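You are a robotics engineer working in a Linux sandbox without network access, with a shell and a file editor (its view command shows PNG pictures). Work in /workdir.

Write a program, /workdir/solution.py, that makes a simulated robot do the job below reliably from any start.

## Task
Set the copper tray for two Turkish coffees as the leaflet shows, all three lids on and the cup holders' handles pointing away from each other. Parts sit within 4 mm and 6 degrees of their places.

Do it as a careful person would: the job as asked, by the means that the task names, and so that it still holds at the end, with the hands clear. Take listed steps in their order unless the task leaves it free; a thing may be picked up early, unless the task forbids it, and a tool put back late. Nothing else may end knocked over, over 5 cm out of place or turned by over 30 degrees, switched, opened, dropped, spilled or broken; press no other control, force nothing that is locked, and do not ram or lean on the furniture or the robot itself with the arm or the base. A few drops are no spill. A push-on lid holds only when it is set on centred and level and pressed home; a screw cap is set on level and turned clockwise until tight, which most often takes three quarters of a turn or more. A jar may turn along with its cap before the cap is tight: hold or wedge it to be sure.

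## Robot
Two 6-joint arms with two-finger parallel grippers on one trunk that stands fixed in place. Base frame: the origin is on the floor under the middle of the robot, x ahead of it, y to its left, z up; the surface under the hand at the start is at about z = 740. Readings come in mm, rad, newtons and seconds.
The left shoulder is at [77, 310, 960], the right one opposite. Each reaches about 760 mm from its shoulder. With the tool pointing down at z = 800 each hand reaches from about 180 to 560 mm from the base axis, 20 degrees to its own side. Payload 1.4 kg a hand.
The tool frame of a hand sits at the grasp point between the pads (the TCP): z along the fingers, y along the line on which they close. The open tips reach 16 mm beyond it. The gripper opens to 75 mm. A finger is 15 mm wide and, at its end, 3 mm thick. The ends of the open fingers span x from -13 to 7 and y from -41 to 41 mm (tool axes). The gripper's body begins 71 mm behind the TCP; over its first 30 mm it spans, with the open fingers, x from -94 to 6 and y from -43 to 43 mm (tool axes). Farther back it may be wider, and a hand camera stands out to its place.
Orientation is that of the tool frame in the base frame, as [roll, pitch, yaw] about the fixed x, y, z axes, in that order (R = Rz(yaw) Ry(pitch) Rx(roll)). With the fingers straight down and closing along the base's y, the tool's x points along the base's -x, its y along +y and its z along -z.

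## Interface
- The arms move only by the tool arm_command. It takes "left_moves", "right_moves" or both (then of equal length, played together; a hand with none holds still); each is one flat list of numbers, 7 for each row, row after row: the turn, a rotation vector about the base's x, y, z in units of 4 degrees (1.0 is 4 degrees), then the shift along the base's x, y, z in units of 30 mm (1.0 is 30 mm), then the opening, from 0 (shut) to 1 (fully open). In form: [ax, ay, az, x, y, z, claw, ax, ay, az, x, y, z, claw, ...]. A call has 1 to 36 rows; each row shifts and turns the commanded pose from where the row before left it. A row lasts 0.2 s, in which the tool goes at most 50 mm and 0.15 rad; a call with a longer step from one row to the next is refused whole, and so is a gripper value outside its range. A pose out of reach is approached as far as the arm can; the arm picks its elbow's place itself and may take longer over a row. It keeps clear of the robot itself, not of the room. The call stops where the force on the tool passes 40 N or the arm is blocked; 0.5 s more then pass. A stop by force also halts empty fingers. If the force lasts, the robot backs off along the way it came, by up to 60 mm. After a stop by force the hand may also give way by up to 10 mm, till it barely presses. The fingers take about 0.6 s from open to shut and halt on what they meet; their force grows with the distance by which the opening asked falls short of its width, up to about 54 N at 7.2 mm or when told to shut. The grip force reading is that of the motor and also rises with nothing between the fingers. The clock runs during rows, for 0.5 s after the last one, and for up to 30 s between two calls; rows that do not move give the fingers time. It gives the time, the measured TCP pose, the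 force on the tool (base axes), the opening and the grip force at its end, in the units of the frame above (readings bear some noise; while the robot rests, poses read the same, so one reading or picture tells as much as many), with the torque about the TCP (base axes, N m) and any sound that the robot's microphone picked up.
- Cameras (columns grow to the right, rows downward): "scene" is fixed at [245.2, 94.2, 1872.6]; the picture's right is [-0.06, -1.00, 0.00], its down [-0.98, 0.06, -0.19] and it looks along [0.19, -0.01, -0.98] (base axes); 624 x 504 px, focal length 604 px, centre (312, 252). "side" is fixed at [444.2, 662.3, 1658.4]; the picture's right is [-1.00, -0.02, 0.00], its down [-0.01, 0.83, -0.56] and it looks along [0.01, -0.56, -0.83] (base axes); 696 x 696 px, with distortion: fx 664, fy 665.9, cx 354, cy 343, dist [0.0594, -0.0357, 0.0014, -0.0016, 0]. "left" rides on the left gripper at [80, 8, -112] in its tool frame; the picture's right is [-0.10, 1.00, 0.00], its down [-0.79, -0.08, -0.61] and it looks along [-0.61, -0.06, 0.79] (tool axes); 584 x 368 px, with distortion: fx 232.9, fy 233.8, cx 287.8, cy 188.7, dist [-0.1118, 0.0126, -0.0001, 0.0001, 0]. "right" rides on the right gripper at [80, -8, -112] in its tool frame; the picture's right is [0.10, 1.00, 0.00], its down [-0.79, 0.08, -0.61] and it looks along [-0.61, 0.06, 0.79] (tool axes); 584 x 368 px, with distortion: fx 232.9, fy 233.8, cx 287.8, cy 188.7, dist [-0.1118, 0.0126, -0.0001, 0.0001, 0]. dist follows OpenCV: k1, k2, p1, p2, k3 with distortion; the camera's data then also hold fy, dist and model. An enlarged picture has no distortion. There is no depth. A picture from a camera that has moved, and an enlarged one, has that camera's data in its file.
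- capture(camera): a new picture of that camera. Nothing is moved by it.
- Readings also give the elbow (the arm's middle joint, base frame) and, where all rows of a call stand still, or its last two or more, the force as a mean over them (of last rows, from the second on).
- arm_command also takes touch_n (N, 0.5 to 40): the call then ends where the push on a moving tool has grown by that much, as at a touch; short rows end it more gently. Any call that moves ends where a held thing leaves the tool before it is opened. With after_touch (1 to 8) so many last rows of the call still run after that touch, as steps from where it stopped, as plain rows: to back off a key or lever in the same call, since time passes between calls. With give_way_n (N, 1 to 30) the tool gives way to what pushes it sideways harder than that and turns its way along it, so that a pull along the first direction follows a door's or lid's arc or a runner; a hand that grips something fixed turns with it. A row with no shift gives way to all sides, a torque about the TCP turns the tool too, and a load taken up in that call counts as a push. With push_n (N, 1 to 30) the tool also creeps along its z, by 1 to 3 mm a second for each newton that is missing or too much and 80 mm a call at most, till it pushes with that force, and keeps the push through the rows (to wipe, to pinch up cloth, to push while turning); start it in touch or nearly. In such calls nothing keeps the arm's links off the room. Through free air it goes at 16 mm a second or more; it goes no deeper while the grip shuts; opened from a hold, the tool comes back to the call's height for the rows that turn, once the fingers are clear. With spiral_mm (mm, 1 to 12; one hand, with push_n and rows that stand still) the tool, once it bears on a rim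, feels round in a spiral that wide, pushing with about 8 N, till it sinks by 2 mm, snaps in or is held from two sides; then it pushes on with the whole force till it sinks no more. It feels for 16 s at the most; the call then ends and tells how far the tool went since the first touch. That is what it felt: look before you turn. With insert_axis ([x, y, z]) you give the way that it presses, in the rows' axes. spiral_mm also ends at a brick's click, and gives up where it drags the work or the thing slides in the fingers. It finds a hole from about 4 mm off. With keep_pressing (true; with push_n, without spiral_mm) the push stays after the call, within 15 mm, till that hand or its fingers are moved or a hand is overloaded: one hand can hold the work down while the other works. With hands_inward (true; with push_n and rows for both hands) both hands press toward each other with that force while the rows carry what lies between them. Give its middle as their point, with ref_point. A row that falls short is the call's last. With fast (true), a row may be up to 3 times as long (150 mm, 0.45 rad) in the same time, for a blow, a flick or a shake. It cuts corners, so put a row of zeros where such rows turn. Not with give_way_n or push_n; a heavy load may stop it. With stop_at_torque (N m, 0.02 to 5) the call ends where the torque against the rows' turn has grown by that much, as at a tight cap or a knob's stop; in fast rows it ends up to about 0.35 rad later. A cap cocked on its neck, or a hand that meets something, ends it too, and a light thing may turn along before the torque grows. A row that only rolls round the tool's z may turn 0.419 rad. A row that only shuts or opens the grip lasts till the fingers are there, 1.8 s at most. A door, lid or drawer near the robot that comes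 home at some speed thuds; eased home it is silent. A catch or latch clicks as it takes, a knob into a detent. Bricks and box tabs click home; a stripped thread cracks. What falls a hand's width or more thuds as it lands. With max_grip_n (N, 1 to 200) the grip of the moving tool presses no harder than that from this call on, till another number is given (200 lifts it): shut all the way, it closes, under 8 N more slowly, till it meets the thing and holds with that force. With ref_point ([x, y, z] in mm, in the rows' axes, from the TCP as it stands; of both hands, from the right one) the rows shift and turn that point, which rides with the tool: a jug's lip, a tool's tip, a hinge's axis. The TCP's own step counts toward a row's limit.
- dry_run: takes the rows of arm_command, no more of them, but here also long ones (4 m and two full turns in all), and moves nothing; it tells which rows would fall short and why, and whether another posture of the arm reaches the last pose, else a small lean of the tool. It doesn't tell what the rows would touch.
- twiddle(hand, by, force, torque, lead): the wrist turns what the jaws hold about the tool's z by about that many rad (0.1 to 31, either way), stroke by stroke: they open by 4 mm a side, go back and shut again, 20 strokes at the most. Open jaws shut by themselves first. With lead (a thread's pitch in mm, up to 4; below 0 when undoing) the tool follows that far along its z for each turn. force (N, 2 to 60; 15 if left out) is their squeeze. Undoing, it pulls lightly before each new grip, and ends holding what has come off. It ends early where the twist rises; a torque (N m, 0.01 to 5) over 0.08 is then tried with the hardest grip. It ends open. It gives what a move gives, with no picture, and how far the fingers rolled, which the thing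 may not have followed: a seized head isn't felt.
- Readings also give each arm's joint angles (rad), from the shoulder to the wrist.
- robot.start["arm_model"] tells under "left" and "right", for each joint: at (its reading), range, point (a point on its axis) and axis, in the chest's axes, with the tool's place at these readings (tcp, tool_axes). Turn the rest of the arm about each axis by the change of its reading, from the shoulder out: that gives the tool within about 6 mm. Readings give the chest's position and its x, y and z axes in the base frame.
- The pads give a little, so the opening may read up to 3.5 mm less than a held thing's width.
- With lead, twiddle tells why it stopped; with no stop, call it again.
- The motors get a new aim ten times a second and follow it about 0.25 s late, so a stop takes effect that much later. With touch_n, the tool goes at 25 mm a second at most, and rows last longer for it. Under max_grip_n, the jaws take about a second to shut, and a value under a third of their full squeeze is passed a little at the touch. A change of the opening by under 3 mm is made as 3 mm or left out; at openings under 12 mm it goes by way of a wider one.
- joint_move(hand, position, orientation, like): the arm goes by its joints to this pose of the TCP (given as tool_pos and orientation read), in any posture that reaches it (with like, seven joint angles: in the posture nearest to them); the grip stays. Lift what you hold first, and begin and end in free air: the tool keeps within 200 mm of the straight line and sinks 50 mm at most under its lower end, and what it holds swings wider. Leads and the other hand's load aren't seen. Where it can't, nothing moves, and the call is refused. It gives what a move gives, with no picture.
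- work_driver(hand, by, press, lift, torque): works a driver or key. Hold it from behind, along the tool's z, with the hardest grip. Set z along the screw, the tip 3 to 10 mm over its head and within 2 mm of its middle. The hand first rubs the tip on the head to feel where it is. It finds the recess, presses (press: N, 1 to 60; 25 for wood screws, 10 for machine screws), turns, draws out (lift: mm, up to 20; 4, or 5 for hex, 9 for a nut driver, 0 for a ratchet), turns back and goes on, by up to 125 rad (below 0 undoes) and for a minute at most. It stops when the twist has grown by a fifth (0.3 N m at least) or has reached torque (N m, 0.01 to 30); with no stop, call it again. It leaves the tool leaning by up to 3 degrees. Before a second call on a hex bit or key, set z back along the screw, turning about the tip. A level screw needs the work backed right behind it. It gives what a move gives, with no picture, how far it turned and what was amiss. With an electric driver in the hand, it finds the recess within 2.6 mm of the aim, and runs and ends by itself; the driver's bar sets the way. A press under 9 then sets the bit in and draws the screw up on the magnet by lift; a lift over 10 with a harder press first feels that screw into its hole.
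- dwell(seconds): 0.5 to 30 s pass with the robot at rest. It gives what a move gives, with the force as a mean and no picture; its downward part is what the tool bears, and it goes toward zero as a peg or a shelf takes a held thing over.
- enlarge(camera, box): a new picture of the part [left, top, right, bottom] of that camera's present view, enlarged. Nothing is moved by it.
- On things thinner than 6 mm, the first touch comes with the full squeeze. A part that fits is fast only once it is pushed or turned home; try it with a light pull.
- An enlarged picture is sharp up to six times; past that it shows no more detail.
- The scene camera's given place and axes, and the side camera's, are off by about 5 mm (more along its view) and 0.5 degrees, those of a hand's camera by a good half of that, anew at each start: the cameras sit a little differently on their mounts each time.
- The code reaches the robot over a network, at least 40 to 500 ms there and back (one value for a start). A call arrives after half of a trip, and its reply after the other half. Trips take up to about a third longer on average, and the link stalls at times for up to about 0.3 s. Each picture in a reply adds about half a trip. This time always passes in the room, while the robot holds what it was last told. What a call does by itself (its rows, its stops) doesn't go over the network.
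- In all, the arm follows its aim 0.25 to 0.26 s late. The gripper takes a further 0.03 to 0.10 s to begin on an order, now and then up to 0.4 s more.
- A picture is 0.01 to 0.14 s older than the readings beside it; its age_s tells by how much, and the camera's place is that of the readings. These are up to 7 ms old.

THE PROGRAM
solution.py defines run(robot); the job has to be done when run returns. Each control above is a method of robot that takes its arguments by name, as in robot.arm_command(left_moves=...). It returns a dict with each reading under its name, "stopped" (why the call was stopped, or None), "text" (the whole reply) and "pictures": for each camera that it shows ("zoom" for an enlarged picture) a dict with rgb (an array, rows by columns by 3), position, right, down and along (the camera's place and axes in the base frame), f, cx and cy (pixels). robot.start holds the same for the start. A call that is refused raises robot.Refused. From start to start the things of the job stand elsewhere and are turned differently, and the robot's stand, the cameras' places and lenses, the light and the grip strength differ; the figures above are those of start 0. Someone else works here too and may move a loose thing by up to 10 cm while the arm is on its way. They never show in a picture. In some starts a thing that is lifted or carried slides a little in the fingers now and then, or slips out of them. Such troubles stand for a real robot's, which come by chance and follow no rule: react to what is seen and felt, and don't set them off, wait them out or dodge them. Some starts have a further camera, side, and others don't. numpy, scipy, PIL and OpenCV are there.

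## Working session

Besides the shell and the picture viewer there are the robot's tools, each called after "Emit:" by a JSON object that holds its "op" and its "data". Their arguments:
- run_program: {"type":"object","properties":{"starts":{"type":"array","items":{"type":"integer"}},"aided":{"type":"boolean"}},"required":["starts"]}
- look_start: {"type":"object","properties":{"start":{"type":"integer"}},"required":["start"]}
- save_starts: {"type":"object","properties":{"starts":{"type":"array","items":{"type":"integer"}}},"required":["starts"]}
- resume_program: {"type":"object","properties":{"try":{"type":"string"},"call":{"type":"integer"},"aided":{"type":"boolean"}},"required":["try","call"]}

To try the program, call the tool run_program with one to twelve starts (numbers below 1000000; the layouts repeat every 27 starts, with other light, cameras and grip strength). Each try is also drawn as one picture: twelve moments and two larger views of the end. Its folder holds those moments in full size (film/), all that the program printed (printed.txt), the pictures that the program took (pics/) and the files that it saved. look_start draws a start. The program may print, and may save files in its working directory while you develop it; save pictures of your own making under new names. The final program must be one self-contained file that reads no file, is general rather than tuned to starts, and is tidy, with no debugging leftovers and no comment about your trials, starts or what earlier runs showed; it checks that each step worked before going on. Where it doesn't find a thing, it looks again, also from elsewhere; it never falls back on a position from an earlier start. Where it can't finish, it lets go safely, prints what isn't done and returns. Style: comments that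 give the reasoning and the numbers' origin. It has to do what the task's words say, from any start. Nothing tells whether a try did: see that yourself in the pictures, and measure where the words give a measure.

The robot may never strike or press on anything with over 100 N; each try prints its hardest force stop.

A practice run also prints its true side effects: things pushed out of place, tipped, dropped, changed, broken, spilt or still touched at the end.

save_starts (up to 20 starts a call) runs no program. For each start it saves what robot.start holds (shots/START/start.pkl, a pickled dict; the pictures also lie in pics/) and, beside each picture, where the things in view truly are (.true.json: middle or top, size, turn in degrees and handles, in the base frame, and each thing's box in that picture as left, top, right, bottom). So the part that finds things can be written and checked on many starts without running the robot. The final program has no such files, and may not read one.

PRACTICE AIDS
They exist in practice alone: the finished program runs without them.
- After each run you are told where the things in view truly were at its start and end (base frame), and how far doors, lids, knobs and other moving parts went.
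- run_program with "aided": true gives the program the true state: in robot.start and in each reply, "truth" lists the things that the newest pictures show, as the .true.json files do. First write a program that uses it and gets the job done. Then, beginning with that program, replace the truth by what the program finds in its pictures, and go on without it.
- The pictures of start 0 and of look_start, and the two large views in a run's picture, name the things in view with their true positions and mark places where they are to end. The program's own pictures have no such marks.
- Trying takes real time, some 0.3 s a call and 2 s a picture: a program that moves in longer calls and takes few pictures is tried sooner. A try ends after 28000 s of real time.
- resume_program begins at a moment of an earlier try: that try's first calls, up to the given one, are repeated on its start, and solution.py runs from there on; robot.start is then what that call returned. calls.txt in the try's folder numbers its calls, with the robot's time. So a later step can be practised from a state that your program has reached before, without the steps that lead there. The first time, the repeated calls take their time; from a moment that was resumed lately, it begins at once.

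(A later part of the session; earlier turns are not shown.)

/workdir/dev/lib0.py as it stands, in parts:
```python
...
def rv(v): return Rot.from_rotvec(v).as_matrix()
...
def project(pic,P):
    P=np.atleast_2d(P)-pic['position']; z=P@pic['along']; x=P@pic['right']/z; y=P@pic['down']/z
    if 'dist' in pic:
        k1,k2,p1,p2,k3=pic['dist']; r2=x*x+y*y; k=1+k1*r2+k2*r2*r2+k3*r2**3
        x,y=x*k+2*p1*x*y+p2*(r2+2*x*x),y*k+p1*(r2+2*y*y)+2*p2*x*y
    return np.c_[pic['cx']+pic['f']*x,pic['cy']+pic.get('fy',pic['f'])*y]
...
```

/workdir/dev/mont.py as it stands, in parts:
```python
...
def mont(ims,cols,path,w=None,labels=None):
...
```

Emit:
{"op": "run_program", "data": {"starts": [0,1,3,9], "aided": true}}

```text
start 0: the program ran to its end; ended at 101 s after 102 calls; force stops 0; side effects: none; picture: runs/006_start0/film.png
truly, at the start (base frame, mm): copper coffee tray middle [455.0, 69.0, 747.0], turned -179.0 degrees; metal saucer middle [441.0, 249.0, 756.0], turned -80.0 degrees; cup holder middle [423.0, 426.0, 769.0], turned 4.0 degrees; porcelain cup middle [550.0, 300.0, 770.0], turned -90.0 degrees; small cup lid middle [583.0, 441.0, 770.0], turned 106.0 degrees; small water glass middle [675.0, 380.0, 784.0], turned -8.0 degrees; metal saucer middle [403.0, -143.0, 756.0], turned 60.0 degrees; cup holder middle [445.0, -317.0, 769.0], turned -20.0 degrees; porcelain cup middle [535.0, -188.0, 770.0], turned 24.0 degrees; small cup lid middle [543.0, -266.0, 770.0], turned -88.0 degrees; small water glass middle [649.0, -373.0, 760.0], turned -178.0 degrees; footed sweet bowl middle [643.0, 305.0, 770.0], turned -90.0 degrees; large sweet lid middle [632.0, -158.0, 776.0], turned -88.0 degrees; sweets board middle [536.0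, -211.0, 744.0], turned -88.0 degrees; cup board middle [545.0, 355.0, 744.0], turned -90.0 degrees
truly, at the end (base frame, mm): copper coffee tray middle [455.0, 69.0, 747.0], turned -179.0 degrees; metal saucer middle [441.0, 249.0, 756.0], turned -80.0 degrees; cup holder middle [423.0, 426.0, 769.0], turned 4.0 degrees; porcelain cup middle [550.0, 300.0, 770.0], turned -90.0 degrees; small cup lid middle [583.0, 441.0, 770.0], turned 106.0 degrees; small water glass middle [675.0, 380.0, 784.0], turned -8.0 degrees; metal saucer middle [403.0, -143.0, 756.0], turned 60.0 degrees; cup holder middle [445.0, -317.0, 769.0], turned -20.0 degrees; porcelain cup middle [535.0, -188.0, 770.0], turned 24.0 degrees; small cup lid middle [543.0, -266.0, 770.0], turned -88.0 degrees; small water glass middle [649.0, -373.0, 760.0], turned -178.0 degrees; footed sweet bowl middle [643.0, 305.0, 770.0], turned -90.0 degrees; large sweet lid middle [632.0, -158.0, 776.0], turned -88.0 degrees

start 1: the program ran to its end; ended at 90 s after 102 calls; force stops 0; side effects: none; picture: runs/006_start1/film.png
truly, at the start (base frame, mm): copper coffee tray middle [496.0, 87.0, 747.0], turned 12.0 degrees; metal saucer middle [448.0, 319.0, 756.0], turned -88.0 degrees; cup holder middle [404.0, 504.0, 759.0], turned 175.0 degrees; porcelain cup middle [557.0, 325.0, 770.0], turned -177.0 degrees; small cup lid middle [535.0, 393.0, 770.0], turned -171.0 degrees; small water glass middle [660.0, 403.0, 784.0], turned 14.0 degrees; metal saucer middle [404.0, -139.0, 756.0], turned 46.0 degrees; cup holder middle [402.0, -286.0, 769.0], turned 152.0 degrees; porcelain cup middle [550.0, -170.0, 770.0], turned -90.0 degrees; small cup lid middle [553.0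, -270.0, 770.0], turned -173.0 degrees; small water glass middle [664.0, -320.0, 784.0], turned -163.0 degrees; footed sweet bowl middle [634.0, 320.0, 770.0], turned -88.0 degrees; large sweet lid middle [625.0, -94.0, 772.0], turned -74.0 degrees; cup board middle [535.0, 367.0, 744.0], turned -88.0 degrees; sweets board middle [545.0, -225.0, 744.0], turned -90.0 degrees
truly, at the end (base frame, mm): copper coffee tray middle [496.0, 87.0, 747.0], turned 12.0 degrees; metal saucer middle [448.0, 319.0, 756.0], turned -88.0 degrees; cup holder middle [404.0, 504.0, 759.0], turned 175.0 degrees; porcelain cup middle [557.0, 325.0, 770.0], turned -177.0 degrees; small cup lid middle [535.0, 393.0, 770.0], turned -171.0 degrees; small water glass middle [660.0, 403.0, 784.0], turned 14.0 degrees; metal saucer middle [404.0, -139.0, 756.0], turned 46.0 degrees; cup holder middle [402.0, -286.0, 769.0], turned 152.0 degrees; porcelain cup middle [550.0, -170.0, 770.0], turned -90.0 degrees; small cup lid middle [553.0, -270.0, 770.0], turned -173.0 degrees; small water glass middle [664.0, -320.0, 784.0], turned -163.0 degrees; footed sweet bowl middle [634.0, 320.0, 770.0], turned -88.0 degrees; large sweet lid middle [625.0, -94.0, 772.0], turned -74.0 degrees

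start 3: the program ran to its end; ended at 112 s after 102 calls; force stops 0; side effects: none; picture: runs/006_start3/film.png
truly, at the start (base frame, mm): copper coffee tray middle [520.0, 67.0, 747.0], turned -90.0 degrees; metal saucer middle [420.0, 291.0, 756.0], turned -94.0 degrees; cup holder middle [400.0, 426.0, 769.0], turned -134.0 degrees; porcelain cup middle [523.0, 309.0, 770.0], turned -92.0 degrees; small cup lid middle [530.0, 390.0, 770.0], turned -98.0 degrees; small water glass middle [616.0, 438.0, 784.0], turned -63.0 degrees; metal saucer middle [394.0, -190.0, 754.0], turned 72.0 degrees; cup holder middle [404.0, -333.0, 769.0], turned -112.0 degrees; porcelain cup middle [518.0, -199.0, 770.0], turned 171.0 degrees; small cup lid middle [590.0, -314.0, 770.0], turned 104.0 degrees; small water glass middle [666.0, -266.0, 784.0], turned -164.0 degrees; footed sweet bowl middle [616.0, 311.0, 770.0], turned -92.0 degrees; large sweet lid middle [639.0, -145.0, 776.0], turned -149.0 degrees; sweets board middle [545.0, -225.0, 744.0], turned -90.0 degrees; cup board middle [520.0, 364.0, 744.0], turned -92.0 degrees
truly, at the end (base frame, mm): copper coffee tray middle [520.0, 67.0, 747.0], turned -90.0 degrees; metal saucer middle [420.0, 291.0, 756.0], turned -94.0 degrees; cup holder middle [400.0, 426.0, 769.0], turned -134.0 degrees; porcelain cup middle [523.0, 309.0, 770.0], turned -92.0 degrees; small cup lid middle [530.0, 390.0, 770.0], turned -98.0 degrees; small water glass middle [616.0, 438.0, 784.0], turned -63.0 degrees; metal saucer middle [394.0, -190.0, 754.0], turned 72.0 degrees; cup holder middle [404.0, -333.0, 769.0], turned -112.0 degrees; porcelain cup middle [518.0, -199.0, 770.0], turned 171.0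 degrees; small cup lid middle [590.0, -314.0, 770.0], turned 104.0 degrees; small water glass middle [666.0, -266.0, 784.0], turned -164.0 degrees; footed sweet bowl middle [616.0, 311.0, 770.0], turned -92.0 degrees; large sweet lid middle [639.0, -145.0, 776.0], turned -149.0 degrees

start 9: the program ran to its end; ended at 133 s after 102 calls; force stops 0; side effects: none; picture: runs/006_start9/film.png
truly, at the start (base frame, mm): copper coffee tray middle [501.0, 87.0, 747.0], turned 4.0 degrees; metal saucer middle [409.0, 300.0, 756.0], turned -150.0 degrees; cup holder middle [339.0, 451.0, 761.0], turned 175.0 degrees; porcelain cup middle [566.0, 266.0, 770.0], turned 142.0 degrees; small cup lid middle [551.0, 377.0, 770.0], turned 82.0 degrees; small water glass middle [655.0, 385.0, 784.0], turned 150.0 degrees; metal saucer middle [328.0, -169.0, 748.0], turned 29.0 degrees; cup holder middle [396.0, -300.0, 769.0], turned -40.0 degrees; porcelain cup middle [550.0, -170.0, 770.0], turned -90.0 degrees; small cup lid middle [611.0, -287.0, 770.0], turned 85.0 degrees; small water glass middle [748.0, -314.0, 761.0], turned -90.0 degrees; footed sweet bowl middle [643.0, 305.0, 770.0], turned -90.0 degrees; large sweet lid middle [654.0, -91.0, 772.0], turned -6.0 degrees; cup board middle [545.0, 355.0, 744.0], turned -90.0 degrees; sweets board middle [545.0, -225.0, 744.0], turned -90.0 degrees
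truly, at the end (base frame, mm): copper coffee tray middle [501.0, 87.0, 747.0], turned 4.0 degrees; metal saucer middle [409.0, 300.0, 756.0], turned -150.0 degrees; cup holder middle [339.0, 451.0, 761.0], turned 175.0 degrees; porcelain cup middle [566.0, 266.0, 770.0], turned 142.0 degrees; small cup lid middle [551.0, 377.0, 770.0], turned 82.0 degrees; small water glass middle [655.0, 385.0, 784.0], turned 150.0 degrees; metal saucer middle [328.0, -169.0, 748.0], turned 29.0 degrees; cup holder middle [396.0, -300.0, 769.0], turned -40.0 degrees; porcelain cup middle [550.0, -170.0, 770.0], turned -90.0 degrees; small cup lid middle [611.0, -287.0, 770.0], turned 85.0 degrees; small water glass middle [748.0, -314.0, 761.0], turned -90.0 degrees; footed sweet bowl middle [643.0, 305.0, 770.0], turned -90.0 degrees; large sweet lid middle [654.0, -91.0, 772.0], turned -6.0 degrees
```

```bash
cd /workdir; ls runs; du -sh runs/*; df -h . | tail -1
```

```text
003_start9
004_start2
005_start2
006_start0
006_start1
006_start3
006_start9
9.5M	runs/003_start9
6.5M	runs/004_start2
43M	runs/005_start2
78M	runs/006_start0
77M	runs/006_start1
76M	runs/006_start3
77M	runs/006_start9
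/dev/vda        252G  2.0G   80G   3% /
```

```bash
cd /workdir; cat > dev/t1.py <<'E'
import sys,pickle; sys.path.insert(0,'/workdir/dev')
from lib0 import *; from mont import *
ims=[]
for s,names in ((3,['tray','holder','glass']),(9,['tray','holder','glass']),(1,['large','holder','small cup'])):
    o=pickle.load(open(f'runs/006_start{s}/out.pkl','rb'))
    for n in names:
        z=[z for z,t in o['zooms'] if n in t['name']][-1 if s!=1 else 0]['rgb']
        if n!='tray': z=z[60:444,120:504]
        else: z=cv2.resize(z[:,60:564],(384,384),interpolation=cv2.INTER_AREA)
        l=np.log(z.astype(np.float32)+12); g=l[...,1]-l[...,2]-.5*np.abs(l[...,0]-l[...,1]-.2)
        ims+= [z,cv2.cvtColor(np.clip(g*200+30,0,255).astype(np.uint8),cv2.COLOR_GRAY2RGB)]
mont(ims,6,'pics/a.png',320)
E
python3 dev/t1.py
```

```text
(no output)
```

View /workdir/pics/a.png

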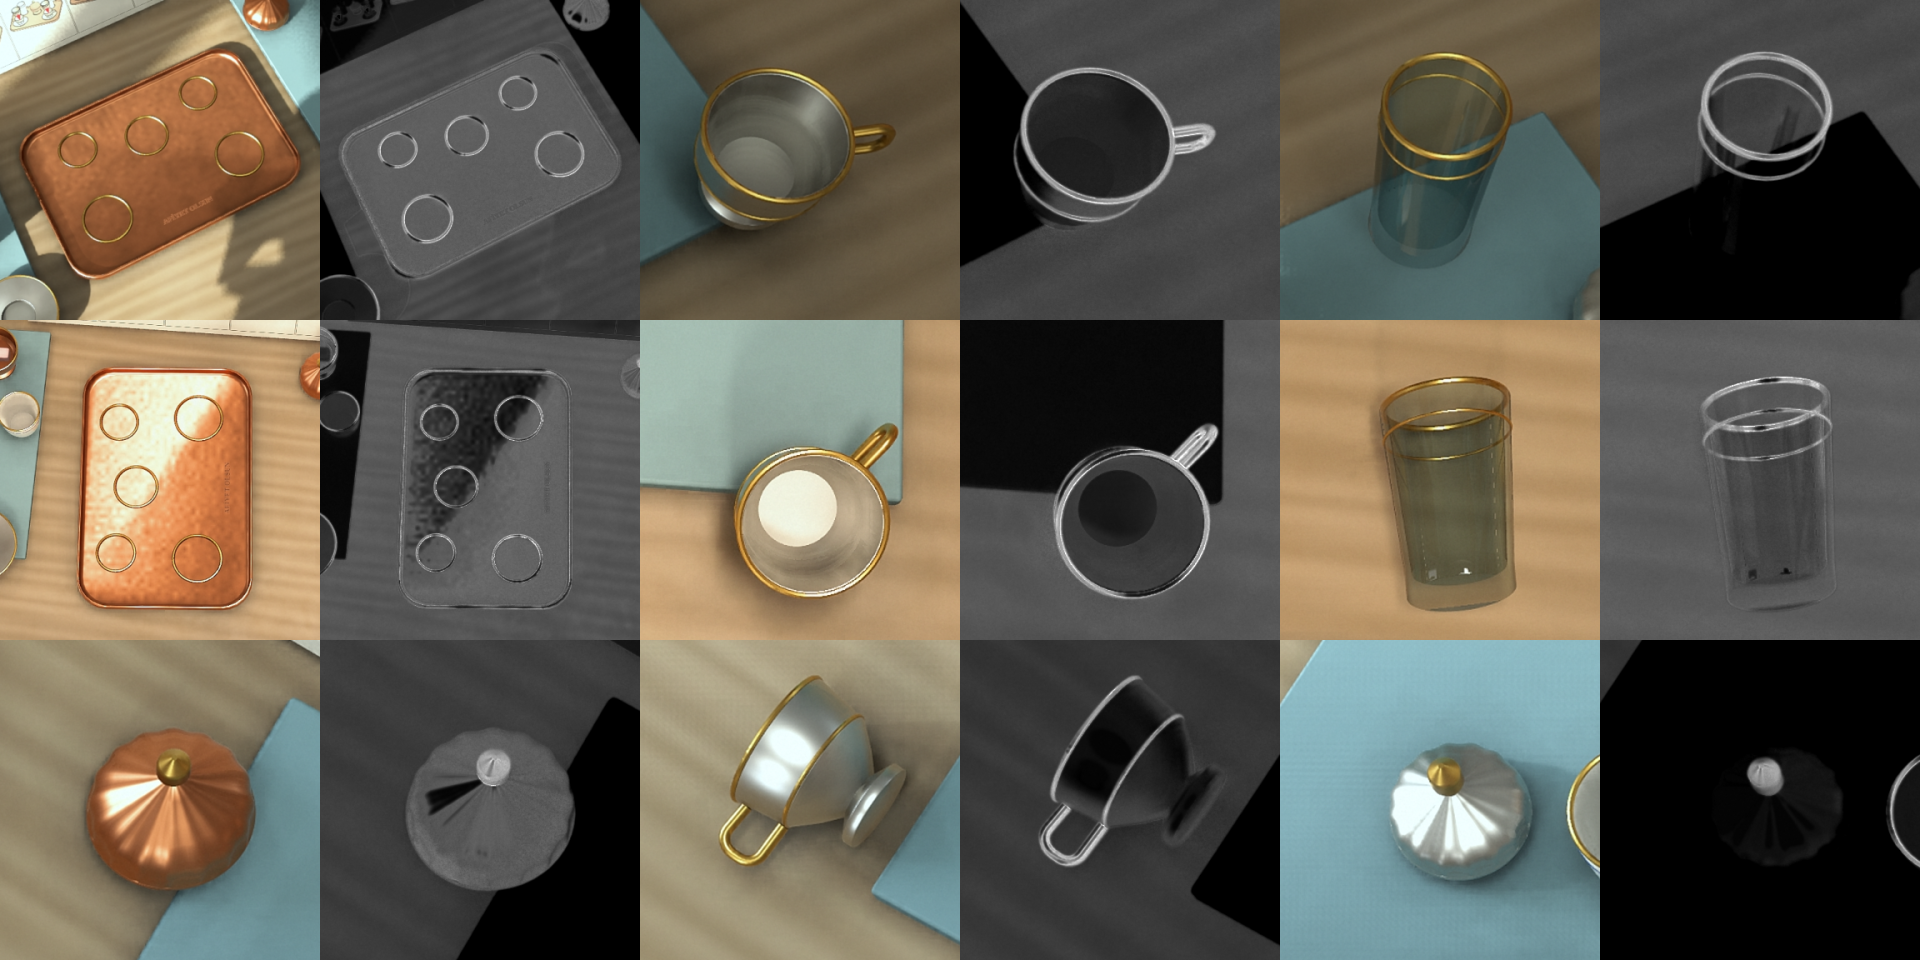

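```bash
cd /workdir; cat > dev/t1.py <<'E'
import sys,pickle; sys.path.insert(0,'/workdir/dev')
from lib0 import *; from mont import *
o=pickle.load(open(f'runs/006_start3/out.pkl','rb'))
z,t=[(z,t) for z,t in o['zooms'] if 'tray' in t['name']][0]
X,Y=np.meshgrid((np.arange(1020)+.5)/3-170,125-(np.arange(750)+.5)/3)
P=np.c_[X.ravel(),Y.ravel(),0*X.ravel()]@rv([0,0,np.radians(t['yaw'])]).T+[*t['centre'][:2],746]
uv=project(z,P).reshape(750,1020,2).astype(np.float32)-.5
im=cv2.remap(z['rgb'],uv[...,0],uv[...,1],cv2.INTER_CUBIC)
f=[x[3]['rgb'] for x in o['fingers']]
mont([f[0],f[2],f[4],f[5]],1,'pics/b.png',500)
b=cv2.imread('pics/b.png')[:,:,::-1]
o2=np.zeros((max(750,b.shape[0]),1520,3),np.uint8); o2[:750,:1020]=im; o2[:b.shape[0],1020:]=b
cv2.imwrite('pics/a.png',o2[:,:,::-1])
for x in o['fingers']: print(x[0],x[1][x[0]+'_finger_gap'])
E
python3 dev/t1.py
```

```text
left 75.0
left 38.0
left 0.0
left 75.0
right 75.0
right 38.0
right 0.0
right 75.0
```

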